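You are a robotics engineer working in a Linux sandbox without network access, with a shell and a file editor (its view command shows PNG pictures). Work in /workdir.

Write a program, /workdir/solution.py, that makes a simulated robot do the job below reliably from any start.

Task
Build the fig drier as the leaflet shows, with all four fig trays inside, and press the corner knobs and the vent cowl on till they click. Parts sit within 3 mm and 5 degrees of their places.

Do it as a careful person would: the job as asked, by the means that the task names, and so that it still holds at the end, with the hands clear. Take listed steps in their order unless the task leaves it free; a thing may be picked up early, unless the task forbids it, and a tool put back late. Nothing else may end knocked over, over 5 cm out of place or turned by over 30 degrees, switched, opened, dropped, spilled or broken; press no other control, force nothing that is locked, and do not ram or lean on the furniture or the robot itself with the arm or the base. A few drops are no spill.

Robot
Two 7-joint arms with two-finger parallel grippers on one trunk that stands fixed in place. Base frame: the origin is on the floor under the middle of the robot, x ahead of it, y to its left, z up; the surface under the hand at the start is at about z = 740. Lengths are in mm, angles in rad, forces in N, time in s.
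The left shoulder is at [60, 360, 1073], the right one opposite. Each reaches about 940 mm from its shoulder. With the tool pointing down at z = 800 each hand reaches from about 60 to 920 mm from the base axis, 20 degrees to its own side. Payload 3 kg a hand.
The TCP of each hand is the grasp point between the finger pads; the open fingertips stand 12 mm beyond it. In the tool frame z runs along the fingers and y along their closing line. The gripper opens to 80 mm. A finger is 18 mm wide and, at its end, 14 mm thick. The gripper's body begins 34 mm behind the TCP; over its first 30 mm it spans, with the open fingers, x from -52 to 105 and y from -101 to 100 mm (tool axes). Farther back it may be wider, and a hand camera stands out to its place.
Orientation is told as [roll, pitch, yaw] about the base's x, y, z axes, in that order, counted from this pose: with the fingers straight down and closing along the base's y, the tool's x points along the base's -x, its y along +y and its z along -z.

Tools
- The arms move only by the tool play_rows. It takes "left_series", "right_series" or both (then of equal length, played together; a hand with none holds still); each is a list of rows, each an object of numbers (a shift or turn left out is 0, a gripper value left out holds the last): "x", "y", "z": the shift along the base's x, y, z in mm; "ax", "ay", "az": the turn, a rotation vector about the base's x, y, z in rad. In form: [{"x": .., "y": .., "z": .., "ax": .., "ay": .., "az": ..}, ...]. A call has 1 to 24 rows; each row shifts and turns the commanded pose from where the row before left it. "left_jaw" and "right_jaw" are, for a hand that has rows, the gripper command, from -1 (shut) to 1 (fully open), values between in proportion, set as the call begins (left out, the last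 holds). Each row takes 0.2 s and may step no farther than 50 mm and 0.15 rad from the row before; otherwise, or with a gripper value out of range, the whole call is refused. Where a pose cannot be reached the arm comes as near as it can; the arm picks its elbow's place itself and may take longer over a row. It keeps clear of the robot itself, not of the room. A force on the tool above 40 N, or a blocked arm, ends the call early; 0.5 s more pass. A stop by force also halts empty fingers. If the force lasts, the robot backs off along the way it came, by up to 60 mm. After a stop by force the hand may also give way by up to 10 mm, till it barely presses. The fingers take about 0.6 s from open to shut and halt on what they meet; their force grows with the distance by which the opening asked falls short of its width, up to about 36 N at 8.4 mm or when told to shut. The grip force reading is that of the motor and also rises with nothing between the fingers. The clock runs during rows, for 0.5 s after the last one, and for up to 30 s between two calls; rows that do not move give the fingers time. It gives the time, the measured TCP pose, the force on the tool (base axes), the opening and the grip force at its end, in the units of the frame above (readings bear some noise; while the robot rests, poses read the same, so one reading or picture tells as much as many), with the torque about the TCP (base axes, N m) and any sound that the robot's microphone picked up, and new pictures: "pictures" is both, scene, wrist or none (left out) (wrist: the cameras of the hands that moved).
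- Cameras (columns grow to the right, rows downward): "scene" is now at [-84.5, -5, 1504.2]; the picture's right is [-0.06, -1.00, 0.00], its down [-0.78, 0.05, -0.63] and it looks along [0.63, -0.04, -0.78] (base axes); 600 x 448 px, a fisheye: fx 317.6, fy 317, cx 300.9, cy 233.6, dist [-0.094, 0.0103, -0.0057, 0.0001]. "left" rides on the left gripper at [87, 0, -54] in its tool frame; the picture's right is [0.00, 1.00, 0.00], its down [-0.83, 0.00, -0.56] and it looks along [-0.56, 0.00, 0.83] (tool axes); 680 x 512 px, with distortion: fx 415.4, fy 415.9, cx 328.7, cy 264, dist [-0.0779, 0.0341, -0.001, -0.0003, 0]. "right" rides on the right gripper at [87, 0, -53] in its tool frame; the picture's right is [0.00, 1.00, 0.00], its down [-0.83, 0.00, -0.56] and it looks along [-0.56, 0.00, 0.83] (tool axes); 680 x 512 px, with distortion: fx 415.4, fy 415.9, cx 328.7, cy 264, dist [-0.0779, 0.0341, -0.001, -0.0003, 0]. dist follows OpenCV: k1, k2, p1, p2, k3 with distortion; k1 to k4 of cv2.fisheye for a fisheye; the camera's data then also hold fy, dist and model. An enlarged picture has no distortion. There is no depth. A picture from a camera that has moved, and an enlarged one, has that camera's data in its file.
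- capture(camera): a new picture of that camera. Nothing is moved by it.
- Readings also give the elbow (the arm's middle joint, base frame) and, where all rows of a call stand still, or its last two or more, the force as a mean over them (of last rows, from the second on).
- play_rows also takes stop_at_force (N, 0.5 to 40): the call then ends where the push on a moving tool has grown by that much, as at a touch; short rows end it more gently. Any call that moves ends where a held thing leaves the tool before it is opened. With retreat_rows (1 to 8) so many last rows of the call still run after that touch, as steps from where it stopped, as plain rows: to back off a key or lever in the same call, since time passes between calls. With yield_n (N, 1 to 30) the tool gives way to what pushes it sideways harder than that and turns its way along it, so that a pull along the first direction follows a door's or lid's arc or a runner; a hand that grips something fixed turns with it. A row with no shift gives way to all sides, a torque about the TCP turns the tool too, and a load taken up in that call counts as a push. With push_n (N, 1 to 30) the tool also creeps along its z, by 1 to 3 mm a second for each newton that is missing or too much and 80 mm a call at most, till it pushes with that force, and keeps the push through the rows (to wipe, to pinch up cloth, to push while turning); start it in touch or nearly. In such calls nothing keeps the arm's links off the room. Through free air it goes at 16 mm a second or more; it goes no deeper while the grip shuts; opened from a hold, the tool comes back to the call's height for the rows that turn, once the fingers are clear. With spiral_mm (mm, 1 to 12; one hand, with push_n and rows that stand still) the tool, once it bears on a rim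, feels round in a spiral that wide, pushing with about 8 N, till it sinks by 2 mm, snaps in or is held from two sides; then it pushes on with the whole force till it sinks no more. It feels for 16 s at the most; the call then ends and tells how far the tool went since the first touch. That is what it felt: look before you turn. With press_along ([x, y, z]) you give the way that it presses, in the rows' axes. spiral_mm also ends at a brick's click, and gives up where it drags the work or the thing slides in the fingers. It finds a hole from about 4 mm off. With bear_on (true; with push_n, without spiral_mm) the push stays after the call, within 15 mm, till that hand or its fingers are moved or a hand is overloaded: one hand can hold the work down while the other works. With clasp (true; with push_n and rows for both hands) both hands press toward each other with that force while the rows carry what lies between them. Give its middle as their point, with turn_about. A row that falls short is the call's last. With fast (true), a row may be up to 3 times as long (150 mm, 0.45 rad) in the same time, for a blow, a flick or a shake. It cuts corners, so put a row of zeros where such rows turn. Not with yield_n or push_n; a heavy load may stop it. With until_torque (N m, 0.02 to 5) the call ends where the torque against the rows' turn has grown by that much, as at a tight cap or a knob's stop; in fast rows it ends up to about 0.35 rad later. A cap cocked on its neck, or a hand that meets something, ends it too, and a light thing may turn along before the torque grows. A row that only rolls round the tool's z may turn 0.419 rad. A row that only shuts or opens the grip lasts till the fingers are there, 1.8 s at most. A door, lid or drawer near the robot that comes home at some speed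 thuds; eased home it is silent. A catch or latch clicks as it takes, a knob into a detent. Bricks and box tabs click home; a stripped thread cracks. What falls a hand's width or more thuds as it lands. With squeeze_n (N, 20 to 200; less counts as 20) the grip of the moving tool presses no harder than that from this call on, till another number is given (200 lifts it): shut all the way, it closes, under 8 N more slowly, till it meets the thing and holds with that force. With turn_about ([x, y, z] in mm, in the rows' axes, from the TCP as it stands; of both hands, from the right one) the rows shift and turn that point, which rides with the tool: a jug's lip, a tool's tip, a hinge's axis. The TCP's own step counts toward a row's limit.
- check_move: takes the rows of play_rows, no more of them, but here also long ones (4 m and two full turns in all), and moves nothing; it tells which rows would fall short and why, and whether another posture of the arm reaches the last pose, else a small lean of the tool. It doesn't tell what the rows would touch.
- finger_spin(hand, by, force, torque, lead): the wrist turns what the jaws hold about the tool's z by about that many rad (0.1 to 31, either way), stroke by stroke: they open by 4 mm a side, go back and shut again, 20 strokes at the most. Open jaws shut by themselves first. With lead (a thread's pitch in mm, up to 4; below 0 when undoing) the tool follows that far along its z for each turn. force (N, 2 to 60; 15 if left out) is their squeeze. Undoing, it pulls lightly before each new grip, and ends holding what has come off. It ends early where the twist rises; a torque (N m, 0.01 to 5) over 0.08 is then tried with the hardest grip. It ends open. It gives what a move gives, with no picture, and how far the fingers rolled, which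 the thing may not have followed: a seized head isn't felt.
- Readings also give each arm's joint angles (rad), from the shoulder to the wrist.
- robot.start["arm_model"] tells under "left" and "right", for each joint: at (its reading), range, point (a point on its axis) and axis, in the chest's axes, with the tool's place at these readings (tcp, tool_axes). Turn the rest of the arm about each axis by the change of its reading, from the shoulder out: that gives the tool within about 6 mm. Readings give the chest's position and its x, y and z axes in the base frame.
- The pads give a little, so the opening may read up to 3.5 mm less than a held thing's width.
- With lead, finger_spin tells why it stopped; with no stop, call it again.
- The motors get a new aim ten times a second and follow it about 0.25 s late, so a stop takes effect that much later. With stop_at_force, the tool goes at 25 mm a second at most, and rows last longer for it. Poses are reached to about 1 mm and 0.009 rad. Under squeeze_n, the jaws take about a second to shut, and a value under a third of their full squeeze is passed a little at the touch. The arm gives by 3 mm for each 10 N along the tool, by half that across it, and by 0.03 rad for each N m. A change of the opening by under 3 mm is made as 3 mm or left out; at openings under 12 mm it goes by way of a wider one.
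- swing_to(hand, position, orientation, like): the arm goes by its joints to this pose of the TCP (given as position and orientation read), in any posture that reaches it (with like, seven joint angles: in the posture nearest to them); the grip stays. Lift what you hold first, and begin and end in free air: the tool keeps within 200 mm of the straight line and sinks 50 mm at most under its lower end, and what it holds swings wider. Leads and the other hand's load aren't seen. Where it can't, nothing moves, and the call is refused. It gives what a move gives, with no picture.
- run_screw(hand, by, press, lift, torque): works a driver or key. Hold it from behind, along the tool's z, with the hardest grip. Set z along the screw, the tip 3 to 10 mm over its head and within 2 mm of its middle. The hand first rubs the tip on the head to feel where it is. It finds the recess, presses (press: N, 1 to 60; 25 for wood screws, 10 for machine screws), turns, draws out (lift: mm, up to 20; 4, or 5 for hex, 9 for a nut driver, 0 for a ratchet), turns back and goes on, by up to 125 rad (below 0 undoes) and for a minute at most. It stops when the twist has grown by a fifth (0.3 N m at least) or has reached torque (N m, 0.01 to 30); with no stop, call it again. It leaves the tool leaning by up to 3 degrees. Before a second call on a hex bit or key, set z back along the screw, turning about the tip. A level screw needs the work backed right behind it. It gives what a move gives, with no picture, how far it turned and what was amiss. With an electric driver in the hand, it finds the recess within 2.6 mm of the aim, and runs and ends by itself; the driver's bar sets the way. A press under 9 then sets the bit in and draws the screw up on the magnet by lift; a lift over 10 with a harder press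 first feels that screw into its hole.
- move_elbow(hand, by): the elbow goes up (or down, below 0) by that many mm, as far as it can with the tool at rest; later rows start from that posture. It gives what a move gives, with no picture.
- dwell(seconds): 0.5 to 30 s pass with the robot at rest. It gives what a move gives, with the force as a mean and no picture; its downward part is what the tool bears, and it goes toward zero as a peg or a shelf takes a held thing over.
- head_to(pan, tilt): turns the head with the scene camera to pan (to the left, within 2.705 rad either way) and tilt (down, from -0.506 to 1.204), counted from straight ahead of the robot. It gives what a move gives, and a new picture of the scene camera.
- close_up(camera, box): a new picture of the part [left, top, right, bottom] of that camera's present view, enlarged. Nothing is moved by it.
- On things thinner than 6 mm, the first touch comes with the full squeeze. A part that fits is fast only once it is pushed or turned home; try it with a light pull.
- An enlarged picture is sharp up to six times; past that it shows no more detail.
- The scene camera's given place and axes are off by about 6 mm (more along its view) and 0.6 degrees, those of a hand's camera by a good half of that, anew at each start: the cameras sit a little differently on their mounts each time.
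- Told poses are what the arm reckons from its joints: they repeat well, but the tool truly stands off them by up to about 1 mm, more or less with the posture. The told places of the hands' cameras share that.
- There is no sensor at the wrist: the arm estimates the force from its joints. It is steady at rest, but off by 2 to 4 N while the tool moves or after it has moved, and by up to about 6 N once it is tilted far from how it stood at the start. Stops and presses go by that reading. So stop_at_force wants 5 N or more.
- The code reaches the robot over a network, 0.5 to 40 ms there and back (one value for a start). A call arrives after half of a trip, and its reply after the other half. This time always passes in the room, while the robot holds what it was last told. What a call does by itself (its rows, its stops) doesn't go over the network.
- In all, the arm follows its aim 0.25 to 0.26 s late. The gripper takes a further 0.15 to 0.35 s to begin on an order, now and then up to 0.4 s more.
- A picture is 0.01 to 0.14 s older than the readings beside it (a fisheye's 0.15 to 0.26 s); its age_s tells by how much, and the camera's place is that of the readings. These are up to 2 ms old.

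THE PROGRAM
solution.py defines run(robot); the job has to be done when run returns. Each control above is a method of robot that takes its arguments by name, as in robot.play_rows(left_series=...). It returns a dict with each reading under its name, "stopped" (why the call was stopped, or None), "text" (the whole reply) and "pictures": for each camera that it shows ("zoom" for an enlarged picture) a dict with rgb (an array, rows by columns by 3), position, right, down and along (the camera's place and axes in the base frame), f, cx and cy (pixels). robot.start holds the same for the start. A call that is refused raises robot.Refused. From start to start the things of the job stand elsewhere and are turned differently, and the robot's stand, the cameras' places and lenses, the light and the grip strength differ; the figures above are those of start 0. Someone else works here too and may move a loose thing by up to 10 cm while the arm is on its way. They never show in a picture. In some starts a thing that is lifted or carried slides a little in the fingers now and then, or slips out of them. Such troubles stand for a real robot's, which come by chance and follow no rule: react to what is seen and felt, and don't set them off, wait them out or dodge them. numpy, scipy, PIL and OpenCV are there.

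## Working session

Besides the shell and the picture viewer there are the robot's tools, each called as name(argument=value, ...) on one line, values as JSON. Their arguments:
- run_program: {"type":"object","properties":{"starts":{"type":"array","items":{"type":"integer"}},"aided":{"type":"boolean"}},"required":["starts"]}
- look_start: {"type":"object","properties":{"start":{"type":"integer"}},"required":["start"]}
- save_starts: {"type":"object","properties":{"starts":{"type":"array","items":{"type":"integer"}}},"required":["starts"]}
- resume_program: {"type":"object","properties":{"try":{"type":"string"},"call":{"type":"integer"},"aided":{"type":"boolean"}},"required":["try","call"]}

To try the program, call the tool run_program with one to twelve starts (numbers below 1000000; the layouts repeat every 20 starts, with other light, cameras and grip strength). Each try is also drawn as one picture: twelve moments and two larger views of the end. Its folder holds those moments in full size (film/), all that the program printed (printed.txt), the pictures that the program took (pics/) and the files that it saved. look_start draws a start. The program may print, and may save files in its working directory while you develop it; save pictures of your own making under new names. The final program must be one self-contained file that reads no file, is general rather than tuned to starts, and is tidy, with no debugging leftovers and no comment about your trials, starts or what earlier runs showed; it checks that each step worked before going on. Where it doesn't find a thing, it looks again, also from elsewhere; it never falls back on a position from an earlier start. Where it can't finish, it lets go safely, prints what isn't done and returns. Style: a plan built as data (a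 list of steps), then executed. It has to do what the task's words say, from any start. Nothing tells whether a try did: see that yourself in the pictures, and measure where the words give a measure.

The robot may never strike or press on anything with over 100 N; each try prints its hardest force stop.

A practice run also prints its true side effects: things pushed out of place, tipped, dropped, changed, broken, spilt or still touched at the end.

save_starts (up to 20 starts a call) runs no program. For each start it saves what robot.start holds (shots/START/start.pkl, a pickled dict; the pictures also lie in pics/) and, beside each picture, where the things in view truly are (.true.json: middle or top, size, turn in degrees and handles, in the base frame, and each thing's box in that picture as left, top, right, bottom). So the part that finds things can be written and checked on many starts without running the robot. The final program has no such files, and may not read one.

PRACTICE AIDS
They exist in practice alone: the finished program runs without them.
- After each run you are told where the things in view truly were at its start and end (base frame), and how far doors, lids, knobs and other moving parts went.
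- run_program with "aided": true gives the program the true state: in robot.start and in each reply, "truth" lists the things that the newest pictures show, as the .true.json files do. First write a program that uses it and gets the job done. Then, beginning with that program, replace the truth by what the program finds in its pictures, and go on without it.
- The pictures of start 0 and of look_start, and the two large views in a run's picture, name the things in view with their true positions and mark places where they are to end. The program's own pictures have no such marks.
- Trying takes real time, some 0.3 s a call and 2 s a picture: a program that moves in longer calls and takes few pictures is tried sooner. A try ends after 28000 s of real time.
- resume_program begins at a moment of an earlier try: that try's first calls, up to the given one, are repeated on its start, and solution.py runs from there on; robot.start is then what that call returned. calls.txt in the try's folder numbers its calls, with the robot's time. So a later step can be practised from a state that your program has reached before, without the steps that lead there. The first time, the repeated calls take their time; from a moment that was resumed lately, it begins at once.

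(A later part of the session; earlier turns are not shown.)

run_program(starts=[200,201,202,203,204,205,206,207,208,209])

```text
start 200: the program ran to its end; ended at 790 s after 592 calls; force stops 0; side effects: none; picture: runs/059_start200/film.png
truly, at the start (base frame, mm): drier base middle [759.0, -65.0, 749.0], turned 7.0 degrees; side frame middle [835.0, -236.0, 835.0], turned 90.0 degrees; side frame middle [835.0, -384.0, 835.0], turned -90.0 degrees; fly screen middle [835.0, -280.0, 815.0], turned 0.0 degrees; fly screen middle [835.0, -330.0, 815.0], turned 0.0 degrees; fig tray middle [616.0, 154.0, 749.0], turned -85.0 degrees; fig tray middle [615.0, 377.0, 749.0], turned 173.0 degrees; fig tray middle [798.0, 152.0, 749.0], turned 106.0 degrees; fig tray middle [828.0, 343.0, 749.0], turned -160.0 degrees; drier roof middle [623.0, -284.0, 752.0], turned -89.0 degrees; corner knob middle [552.0, -106.0, 750.0], turned -34.0 degrees; corner knob middle [921.0, -467.0, 750.0], turned 43.0 degrees; corner knob middle [580.0, -500.0, 750.0], turned 2.0 degrees; corner knob middle [827.0, -459.0, 750.0], turned 3.0 degrees; vent cowl middle [624.0, -561.0, 758.0], turned 54.0 degrees
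truly, at the end (base frame, mm): drier base middle [666.0, -66.0, 749.0], turned 7.0 degrees; side frame middle [590.0, -76.0, 831.0], turned -173.0 degrees; side frame middle [743.0, -57.0, 831.0], turned 7.0 degrees; fly screen middle [675.0, -132.0, 828.0], turned 7.0 degrees; fly screen middle [658.0, 1.0, 828.0], turned 7.0 degrees; fig tray middle [665.0, -67.0, 783.0], turned 7.0 degrees; fig tray middle [667.0, -65.0, 815.0], turned -173.0 degrees; fig tray middle [667.0, -66.0, 879.0], turned 7.0 degrees; fig tray middle [666.0, -66.0, 847.0], turned -173.0 degrees; drier roof middle [667.0, -66.0, 912.0], turned 7.0 degrees; corner knob middle [741.0, 12.0, 918.0], turned -33.0 degrees; corner knob middle [592.0, -144.0, 918.0], turned 52.0 degrees; corner knob middle [576.0, -9.0, 918.0], turned 82.0 degrees; vent cowl middle [667.0, -66.0, 932.0], turned 100.0 degrees
The fig drier is built.

start 201: the program ran to its end; ended at 727 s after 564 calls; force stops 0; side effects: none; picture: runs/059_start201/film.png
truly, at the start (base frame, mm): drier base middle [789.0, -79.0, 749.0], turned 0.0 degrees; side frame middle [835.0, -236.0, 835.0], turned 90.0 degrees; side frame middle [835.0, -384.0, 835.0], turned -90.0 degrees; fly screen middle [835.0, -280.0, 815.0], turned 0.0 degrees; fly screen middle [835.0, -330.0, 815.0], turned 0.0 degrees; fig tray middle [590.0, 69.0, 749.0], turned 94.0 degrees; fig tray middle [630.0, 380.0, 749.0], turned -122.0 degrees; fig tray middle [811.0, 141.0, 749.0], turned 10.0 degrees; fig tray middle [862.0, 328.0, 749.0], turned -92.0 degrees; drier roof middle [630.0, -297.0, 752.0], turned -94.0 degrees; corner knob middle [567.0, -616.0, 750.0], turned 24.0 degrees; corner knob middle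 [564.0, -451.0, 750.0], turned 67.0 degrees; corner knob middle [747.0, -469.0, 750.0], turned 98.0 degrees; corner knob middle [698.0, -445.0, 750.0], turned 11.0 degrees; vent cowl middle [661.0, -514.0, 758.0], turned 132.0 degrees
truly, at the end (base frame, mm): drier base middle [670.0, -79.0, 749.0], turned 0.0 degrees; side frame middle [593.0, -79.0, 831.0], turned 180.0 degrees; side frame middle [747.0, -78.0, 831.0], turned 0.0 degrees; fly screen middle [670.0, -146.0, 828.0], turned 0.0 degrees; fly screen middle [670.0, -11.0, 828.0], turned 0.0 degrees; fig tray middle [670.0, -78.0, 783.0], turned 0.0 degrees; fig tray middle [670.0, -78.0, 847.0], turned -180.0 degrees; fig tray middle [669.0, -79.0, 815.0], turned 0.0 degrees; fig tray middle [669.0, -78.0, 879.0], turned -180.0 degrees; drier roof middle [670.0, -78.0, 912.0], turned 0.0 degrees; corner knob middle [586.0, -147.0, 918.0], turned 68.0 degrees; corner knob middle [753.0, -146.0, 918.0], turned 89.0 degrees; corner knob middle [587.0, -11.0, 918.0], turned 143.0 degrees; corner knob middle [754.0, -10.0, 918.0], turned 41.0 degrees; vent cowl middle [670.0, -78.0, 932.0], turned -178.0 degrees
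The fig drier is built.

start 202: the program ran to its end; ended at 702 s after 513 calls; force stops 0; side effects: none; picture: runs/059_start202/film.png
truly, at the start (base frame, mm): drier base middle [748.0, -75.0, 749.0], turned 2.0 degrees; side frame middle [835.0, -236.0, 835.0], turned 90.0 degrees; side frame middle [835.0, -384.0, 835.0], turned -90.0 degrees; fly screen middle [835.0, -280.0, 815.0], turned 0.0 degrees; fly screen middle [835.0, -330.0, 815.0], turned 0.0 degrees; fig tray middle [606.0, 149.0, 749.0], turned 96.0 degrees; fig tray middle [649.0, 458.0, 749.0], turned 0.0 degrees; fig tray middle [834.0, 125.0, 749.0], turned -86.0 degrees; fig tray middle [824.0, 348.0, 749.0], turned 23.0 degrees; drier roof middle [641.0, -288.0, 752.0], turned -89.0 degrees; corner knob middle [564.0, -513.0, 750.0], turned -105.0 degrees; corner knob middle [799.0, -498.0, 750.0], turned 96.0 degrees; corner knob middle [556.0, -430.0, 750.0], turned 45.0 degrees; vent cowl middle [800.0, -574.0, 758.0], turned -63.0 degrees
truly, at the end (base frame, mm): drier base middle [698.0, -75.0, 749.0], turned 2.0 degrees; side frame middle [621.0, -77.0, 831.0], turned -178.0 degrees; side frame middle [775.0, -72.0, 831.0], turned 2.0 degrees; fly screen middle [700.0, -141.0, 828.0], turned 2.0 degrees; fly screen middle [696.0, -7.0, 828.0], turned 2.0 degrees; fig tray middle [697.0, -75.0, 783.0], turned -178.0 degrees; fig tray middle [697.0, -75.0, 847.0], turned 2.0 degrees; fig tray middle [697.0, -74.0, 879.0], turned -178.0 degrees; fig tray middle [698.0, -75.0, 815.0], turned 2.0 degrees; drier roof middle [698.0, -74.0, 912.0], turned 2.0 degrees; corner knob middle [617.0, -145.0, 918.0], turned -64.0 degrees; corner knob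 middle [779.0, -4.0, 918.0], turned -51.0 degrees; corner knob middle [612.0, -9.0, 918.0], turned 143.0 degrees; vent cowl middle [698.0, -74.0, 932.0], turned -28.0 degrees
The fig drier is built.

start 203: the program ran to its end; ended at 1389 s after 789 calls; force stops 0; side effects: none; picture: runs/059_start203/film.png
truly, at the start (base frame, mm): drier base middle [716.0, -26.0, 749.0], turned 179.0 degrees; side frame middle [835.0, -186.0, 835.0], turned 90.0 degrees; side frame middle [835.0, -334.0, 835.0], turned -90.0 degrees; fly screen middle [835.0, -230.0, 815.0], turned 0.0 degrees; fly screen middle [835.0, -280.0, 815.0], turned 0.0 degrees; fig tray middle [636.0, 225.0, 749.0], turned -14.0 degrees; fig tray middle [634.0, 460.0, 749.0], turned -5.0 degrees; fig tray middle [827.0, 243.0, 749.0], turned 134.0 degrees; fig tray middle [823.0, 440.0, 749.0], turned 22.0 degrees; drier roof middle [634.0, -235.0, 752.0], turned -90.0 degrees; corner knob middle [552.0, -378.0, 750.0], turned -145.0 degrees; corner knob middle [741.0, -146.0, 750.0], turned 92.0 degrees; corner knob middle [524.0, -274.0, 750.0], turned 78.0 degrees; corner knob middle [728.0, -485.0, 750.0], turned -159.0 degrees; vent cowl middle [647.0, -441.0, 758.0], turned -91.0 degrees
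truly, at the end (base frame, mm): drier base middle [653.0, -25.0, 749.0], turned 180.0 degrees; side frame middle [576.0, -25.0, 831.0], turned 179.0 degrees; side frame middle [731.0, -26.0, 831.0], turned -1.0 degrees; fly screen middle [654.0, 42.0, 828.0], turned 0.0 degrees; fig tray middle [654.0, -25.0, 783.0], turned 0.0 degrees; fig tray middle [654.0, -25.0, 847.0], turned 0.0 degrees; fig tray middle [654.0, -25.0, 879.0], turned 0.0 degrees; fig tray middle [654.0, -25.0, 815.0], turned 0.0 degrees; drier roof middle [653.0, -26.0, 912.0], turned -1.0 degrees; corner knob middle [571.0, 43.0, 918.0], turned -99.0 degrees; corner knob middle [736.0, -94.0, 918.0], turned -29.0 degrees; corner knob middle [738.0, 42.0, 918.0], turned 96.0 degrees; corner knob middle [570.0, -93.0, 918.0], turned -113.0 degrees; vent cowl middle [653.0, -26.0, 932.0], turned -60.0 degrees
clear a place to build at: the corner knob is not where it was
bring out the parts that the drier would hide: the corner knob is not where it was
The fig drier is built.

start 204: the program ran to its end; ended at 1169 s after 716 calls; force stops 0; side effects: none; picture: runs/059_start204/film.png
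truly, at the start (base frame, mm): drier base middle [813.0, -26.0, 749.0], turned -87.0 degrees; side frame middle [835.0, -236.0, 835.0], turned 90.0 degrees; side frame middle [835.0, -384.0, 835.0], turned -90.0 degrees; fly screen middle [835.0, -280.0, 815.0], turned 0.0 degrees; fly screen middle [835.0, -330.0, 815.0], turned 0.0 degrees; fig tray middle [656.0, 210.0, 749.0], turned 3.0 degrees; fig tray middle [614.0, 392.0, 749.0], turned 163.0 degrees; fig tray middle [836.0, 195.0, 749.0], turned 25.0 degrees; fig tray middle [829.0, 401.0, 749.0], turned 58.0 degrees; drier roof middle [616.0, -285.0, 752.0], turned -89.0 degrees; corner knob middle [887.0, -523.0, 750.0], turned -66.0 degrees; corner knob middle [673.0, -149.0, 750.0], turned 38.0 degrees; corner knob middle [746.0, -478.0, 750.0], turned -140.0 degrees; corner knob middle [731.0, -583.0, 750.0], turned 13.0 degrees; vent cowl middle [601.0, -443.0, 758.0], turned 9.0 degrees
truly, at the end (base frame, mm): drier base middle [680.0, -53.0, 749.0], turned -88.0 degrees; side frame middle [678.0, 24.0, 831.0], turned 91.0 degrees; side frame middle [683.0, -131.0, 831.0], turned -89.0 degrees; fly screen middle [748.0, -51.0, 828.0], turned 92.0 degrees; fly screen middle [613.0, -55.0, 828.0], turned 92.0 degrees; fig tray middle [681.0, -54.0, 783.0], turned -89.0 degrees; fig tray middle [681.0, -54.0, 815.0], turned 90.0 degrees; fig tray middle [682.0, -54.0, 847.0], turned 91.0 degrees; fig tray middle [681.0, -55.0, 879.0], turned 91.0 degrees; drier roof middle [680.0, -53.0, 912.0], turned -89.0 degrees; corner knob middle [610.0, 29.0, 918.0], turned -8.0 degrees; corner knob middle [746.0, 32.0, 918.0], turned -90.0 degrees; corner knob middle [615.0, -139.0, 918.0], turned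 2.0 degrees; vent cowl middle [680.0, -53.0, 932.0], turned -143.0 degrees
peg the other side frame into the base: the side frame slipped out of the fingers
press corner knob 3 on till it clicks: the corner knob slipped out of the fingers
press the vent cowl on till it clicks: the vent cowl slipped out of the fingers
The fig drier is built.

start 205: the program ran to its end; ended at 925 s after 672 calls; force stops 0; side effects: none; picture: runs/059_start205/film.png
truly, at the start (base frame, mm): drier base middle [709.0, 5.0, 749.0], turned -95.0 degrees; side frame middle [835.0, -186.0, 835.0], turned 90.0 degrees; side frame middle [835.0, -334.0, 835.0], turned -90.0 degrees; fly screen middle [835.0, -230.0, 815.0], turned 0.0 degrees; fly screen middle [835.0, -280.0, 815.0], turned 0.0 degrees; fig tray middle [643.0, 236.0, 749.0], turned -83.0 degrees; fig tray middle [632.0, 434.0, 749.0], turned 146.0 degrees; fig tray middle [818.0, 231.0, 749.0], turned -103.0 degrees; fig tray middle [834.0, 445.0, 749.0], turned 106.0 degrees; drier roof middle [618.0, -231.0, 752.0], turned -91.0 degrees; corner knob middle [567.0, 34.0, 750.0], turned 42.0 degrees; corner knob middle [605.0, -439.0, 750.0], turned -177.0 degrees; corner knob middle [747.0, -421.0, 750.0], turned 39.0 degrees; corner knob middle [804.0, -476.0, 750.0], turned 35.0 degrees; vent cowl middle [659.0, -384.0, 758.0], turned 81.0 degrees; leaflet middle [1037.0, 310.0, 873.0], turned -93.0 degrees
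truly, at the end (base frame, mm): drier base middle [639.0, 6.0, 749.0], turned -96.0 degrees; side frame middle [647.0, 83.0, 831.0], turned 85.0 degrees; side frame middle [632.0, -71.0, 831.0], turned -96.0 degrees; fly screen middle [573.0, 12.0, 828.0], turned 84.0 degrees; fig tray middle [640.0, 5.0, 783.0], turned -96.0 degrees; fig tray middle [639.0, 6.0, 815.0], turned 84.0 degrees; fig tray middle [641.0, 6.0, 847.0], turned -96.0 degrees; fig tray middle [639.0, 5.0, 879.0], turned 84.0 degrees; drier roof middle [640.0, 6.0, 912.0], turned -95.0 degrees; corner knob middle [580.0, 95.0, 918.0], turned 53.0 degrees; corner knob middle [564.0, -71.0, 918.0], turned -145.0 degrees; corner knob middle [715.0, 83.0, 918.0], turned 91.0 degrees; vent cowl middle [640.0, 6.0, 932.0], turned 104.0 degrees
slide fig tray 4 in: the fig tray is not where it was
press corner knob 1 on till it clicks: the corner knob does not go in
The fig drier is built.

start 206: the program ran to its end; ended at 751 s after 531 calls; force stops 0; side effects: none; picture: runs/059_start206/film.png
truly, at the start (base frame, mm): drier base middle [651.0, 92.0, 749.0], turned -89.0 degrees; side frame middle [835.0, -86.0, 835.0], turned 90.0 degrees; side frame middle [835.0, -234.0, 835.0], turned -90.0 degrees; fly screen middle [835.0, -130.0, 815.0], turned 0.0 degrees; fly screen middle [835.0, -180.0, 815.0], turned 0.0 degrees; fig tray middle [649.0, 317.0, 749.0], turned 6.0 degrees; fig tray middle [609.0, 487.0, 749.0], turned 23.0 degrees; fig tray middle [842.0, 302.0, 749.0], turned -176.0 degrees; fig tray middle [835.0, 526.0, 749.0], turned 67.0 degrees; drier roof middle [634.0, -135.0, 752.0], turned -90.0 degrees; corner knob middle [698.0, -496.0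, 750.0], turned 59.0 degrees; corner knob middle [614.0, -334.0, 750.0], turned 144.0 degrees; corner knob middle [540.0, -302.0, 750.0], turned 66.0 degrees; corner knob middle [619.0, -287.0, 750.0], turned 139.0 degrees; vent cowl middle [859.0, -329.0, 758.0], turned 156.0 degrees
truly, at the end (base frame, mm): drier base middle [613.0, 94.0, 749.0], turned -91.0 degrees; side frame middle [613.0, 171.0, 831.0], turned 89.0 degrees; side frame middle [612.0, 17.0, 831.0], turned -91.0 degrees; fly screen middle [545.0, 95.0, 828.0], turned 89.0 degrees; fly screen middle [679.0, 93.0, 828.0], turned 89.0 degrees; fig tray middle [613.0, 94.0, 815.0], turned 89.0 degrees; fig tray middle [613.0, 94.0, 783.0], turned -90.0 degrees; fig tray middle [612.0, 93.0, 879.0], turned -91.0 degrees; fig tray middle [612.0, 94.0, 847.0], turned 89.0 degrees; drier roof middle [613.0, 94.0, 912.0], turned -91.0 degrees; corner knob middle [680.0, 10.0, 918.0], turned 107.0 degrees; corner knob middle [544.0, 11.0, 918.0], turned -169.0 degrees; corner knob middle [545.0, 178.0, 918.0], turned 105.0 degrees; corner knob middle [681.0, 177.0, 918.0], turned 146.0 degrees; vent cowl middle [613.0, 94.0, 932.0], turned -154.0 degrees
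The fig drier is built.

start 207: the program ran to its end; ended at 720 s after 536 calls; force stops 0; side effects: none; picture: runs/059_start207/film.png
truly, at the start (base frame, mm): drier base middle [786.0, 49.0, 749.0], turned 172.0 degrees; side frame middle [835.0, -136.0, 835.0], turned 90.0 degrees; side frame middle [835.0, -284.0, 835.0], turned -90.0 degrees; fly screen middle [835.0, -180.0, 815.0], turned 0.0 degrees; fly screen middle [835.0, -230.0, 815.0], turned 0.0 degrees; fig tray middle [615.0, 251.0, 749.0], turned -99.0 degrees; fig tray middle [638.0, 439.0, 749.0], turned -3.0 degrees; fig tray middle [814.0, 263.0, 749.0], turned -118.0 degrees; fig tray middle [810.0, 507.0, 749.0], turned -88.0 degrees; drier roof middle [632.0, -196.0, 752.0], turned -82.0 degrees; corner knob middle [723.0, -344.0, 750.0], turned 140.0 degrees; corner knob middle [581.0, -344.0, 750.0], turned 85.0 degrees; corner knob middle [827.0, -350.0, 750.0], turned 79.0 degrees; corner knob middle [628.0, -368.0, 750.0], turned -177.0 degrees; vent cowl middle [674.0, -454.0, 758.0], turned 56.0 degrees
truly, at the end (base frame, mm): drier base middle [650.0, 41.0, 749.0], turned 173.0 degrees; side frame middle [574.0, 50.0, 831.0], turned 173.0 degrees; side frame middle [727.0, 31.0, 831.0], turned -7.0 degrees; fly screen middle [659.0, 107.0, 828.0], turned -7.0 degrees; fly screen middle [642.0, -26.0, 828.0], turned -7.0 degrees; fig tray middle [651.0, 41.0, 815.0], turned -7.0 degrees; fig tray middle [652.0, 41.0, 783.0], turned -7.0 degrees; fig tray middle [650.0, 41.0, 847.0], turned 173.0 degrees; fig tray middle [652.0, 41.0, 879.0], turned 173.0 degrees; drier roof middle [651.0, 40.0, 912.0], turned -7.0 degrees; corner knob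 middle [725.0, -38.0, 918.0], turned 155.0 degrees; corner knob middle [742.0, 97.0, 918.0], turned 118.0 degrees; corner knob middle [559.0, -16.0, 918.0], turned -177.0 degrees; corner knob middle [576.0, 118.0, 918.0], turned -143.0 degrees; vent cowl middle [651.0, 40.0, 932.0], turned 110.0 degrees
The fig drier is built.

start 208: the program ran to its end; ended at 718 s after 523 calls; force stops 0; side effects: none; picture: runs/059_start208/film.png
truly, at the start (base frame, mm): drier base middle [802.0, -10.0, 749.0], turned -91.0 degrees; side frame middle [835.0, -186.0, 835.0], turned 90.0 degrees; side frame middle [835.0, -334.0, 835.0], turned -90.0 degrees; fly screen middle [835.0, -230.0, 815.0], turned 0.0 degrees; fly screen middle [835.0, -280.0, 815.0], turned 0.0 degrees; fig tray middle [660.0, 209.0, 749.0], turned 170.0 degrees; fig tray middle [614.0, 375.0, 749.0], turned -177.0 degrees; fig tray middle [877.0, 202.0, 749.0], turned 91.0 degrees; fig tray middle [808.0, 387.0, 749.0], turned -99.0 degrees; drier roof middle [649.0, -253.0, 752.0], turned -88.0 degrees; corner knob middle [715.0, -576.0, 750.0], turned -77.0 degrees; corner knob middle [524.0, -379.0, 750.0], turned -53.0 degrees; corner knob middle [564.0, -429.0, 750.0], turned 75.0 degrees; corner knob middle [831.0, -438.0, 750.0], turned 118.0 degrees; vent cowl middle [669.0, -413.0, 758.0], turned 162.0 degrees
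truly, at the end (base frame, mm): drier base middle [651.0, -10.0, 749.0], turned -92.0 degrees; side frame middle [655.0, 67.0, 831.0], turned 88.0 degrees; side frame middle [648.0, -88.0, 831.0], turned -92.0 degrees; fly screen middle [585.0, -7.0, 828.0], turned 88.0 degrees; fly screen middle [718.0, -13.0, 828.0], turned 88.0 degrees; fig tray middle [652.0, -12.0, 879.0], turned -92.0 degrees; fig tray middle [651.0, -10.0, 783.0], turned 88.0 degrees; fig tray middle [652.0, -12.0, 815.0], turned 88.0 degrees; fig tray middle [652.0, -12.0, 847.0], turned -92.0 degrees; drier roof middle [652.0, -10.0, 912.0], turned -92.0 degrees; corner knob middle [587.0, 76.0, 918.0], turned -8.0 degrees; corner knob middle [723.0, 70.0, 918.0], turned 107.0 degrees; corner knob middle [580.0, -91.0, 918.0], turned 156.0 degrees; vent cowl middle [652.0, -10.0, 932.0], turned -172.0 degrees
The fig drier is built.

start 209: the program ran to its end; ended at 886 s after 626 calls; force stops 0; side effects: none; picture: runs/059_start209/film.png
truly, at the start (base frame, mm): drier base middle [865.0, -41.0, 749.0], turned -1.0 degrees; side frame middle [835.0, -186.0, 835.0], turned 90.0 degrees; side frame middle [835.0, -334.0, 835.0], turned -90.0 degrees; fly screen middle [835.0, -230.0, 815.0], turned 0.0 degrees; fly screen middle [835.0, -280.0, 815.0], turned 0.0 degrees; fig tray middle [586.0, 148.0, 749.0], turned 83.0 degrees; fig tray middle [623.0, 350.0, 749.0], turned -122.0 degrees; fig tray middle [827.0, 189.0, 749.0], turned -112.0 degrees; fig tray middle [836.0, 372.0, 749.0], turned -83.0 degrees; drier roof middle [648.0, -199.0, 752.0], turned -91.0 degrees; corner knob middle [708.0, -422.0, 750.0], turned 74.0 degrees; corner knob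 middle [629.0, -331.0, 750.0], turned -73.0 degrees; corner knob middle [688.0, -534.0, 750.0], turned -91.0 degrees; corner knob middle [667.0, -376.0, 750.0], turned -45.0 degrees; vent cowl middle [891.0, -473.0, 758.0], turned 64.0 degrees
truly, at the end (base frame, mm): drier base middle [663.0, 14.0, 749.0], turned -1.0 degrees; side frame middle [586.0, 16.0, 831.0], turned 179.0 degrees; side frame middle [740.0, 13.0, 831.0], turned -1.0 degrees; fly screen middle [664.0, 82.0, 828.0], turned -1.0 degrees; fly screen middle [662.0, -52.0, 828.0], turned -1.0 degrees; fig tray middle [663.0, 15.0, 847.0], turned 179.0 degrees; fig tray middle [664.0, 14.0, 815.0], turned 179.0 degrees; fig tray middle [663.0, 14.0, 783.0], turned 179.0 degrees; fig tray middle [663.0, 14.0, 879.0], turned 179.0 degrees; drier roof middle [663.0, 15.0, 912.0], turned -1.0 degrees; corner knob middle [581.0, 84.0, 918.0], turned 117.0 degrees; corner knob middle [748.0, 80.0, 918.0], turned -49.0 degrees; corner knob middle [578.0, -52.0, 918.0], turned -42.0 degrees; corner knob middle [745.0, -55.0, 918.0], turned -19.0 degrees; vent cowl middle [663.0, 15.0, 932.0], turned 99.0 degrees
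The fig drier is built.
```

```bash
cd /workdir && cmp solution.py final_a.py && echo same && wc -l solution.py && ls runs | tail -15 && free -m
```

```text
same
2368 solution.py
058_start95
058_start96
058_start97
058_start98
058_start99
059_start200
059_start201
059_start202
059_start203
059_start204
059_start205
059_start206
059_start207
059_start208
059_start209
               total        used        free      shared  buff/cache   available
Mem:            3984         381        3584          13         285        3602
Swap:              0           0           0
```

```bash
cd /workdir && for s in 203 204 205; do echo "== $s"; cat runs/059_start$s/printed.txt | head -60; ls runs/059_start$s; done
```

```text
== 203
clear a place to build at: the corner knob is not where it was
bring out the parts that the drier would hide: the corner knob is not where it was
The fig drier is built.
calls.txt
film
film.png
pics
printed.txt
solution.py
== 204
peg the other side frame into the base: the side frame slipped out of the fingers
press corner knob 3 on till it clicks: the corner knob slipped out of the fingers
press the vent cowl on till it clicks: the vent cowl slipped out of the fingers
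The fig drier is built.
calls.txt
film
film.png
pics
printed.txt
solution.py
== 205
slide fig tray 4 in: the fig tray is not where it was
press corner knob 1 on till it clicks: the corner knob does not go in
The fig drier is built.
calls.txt
film
film.png
pics
printed.txt
solution.py
```

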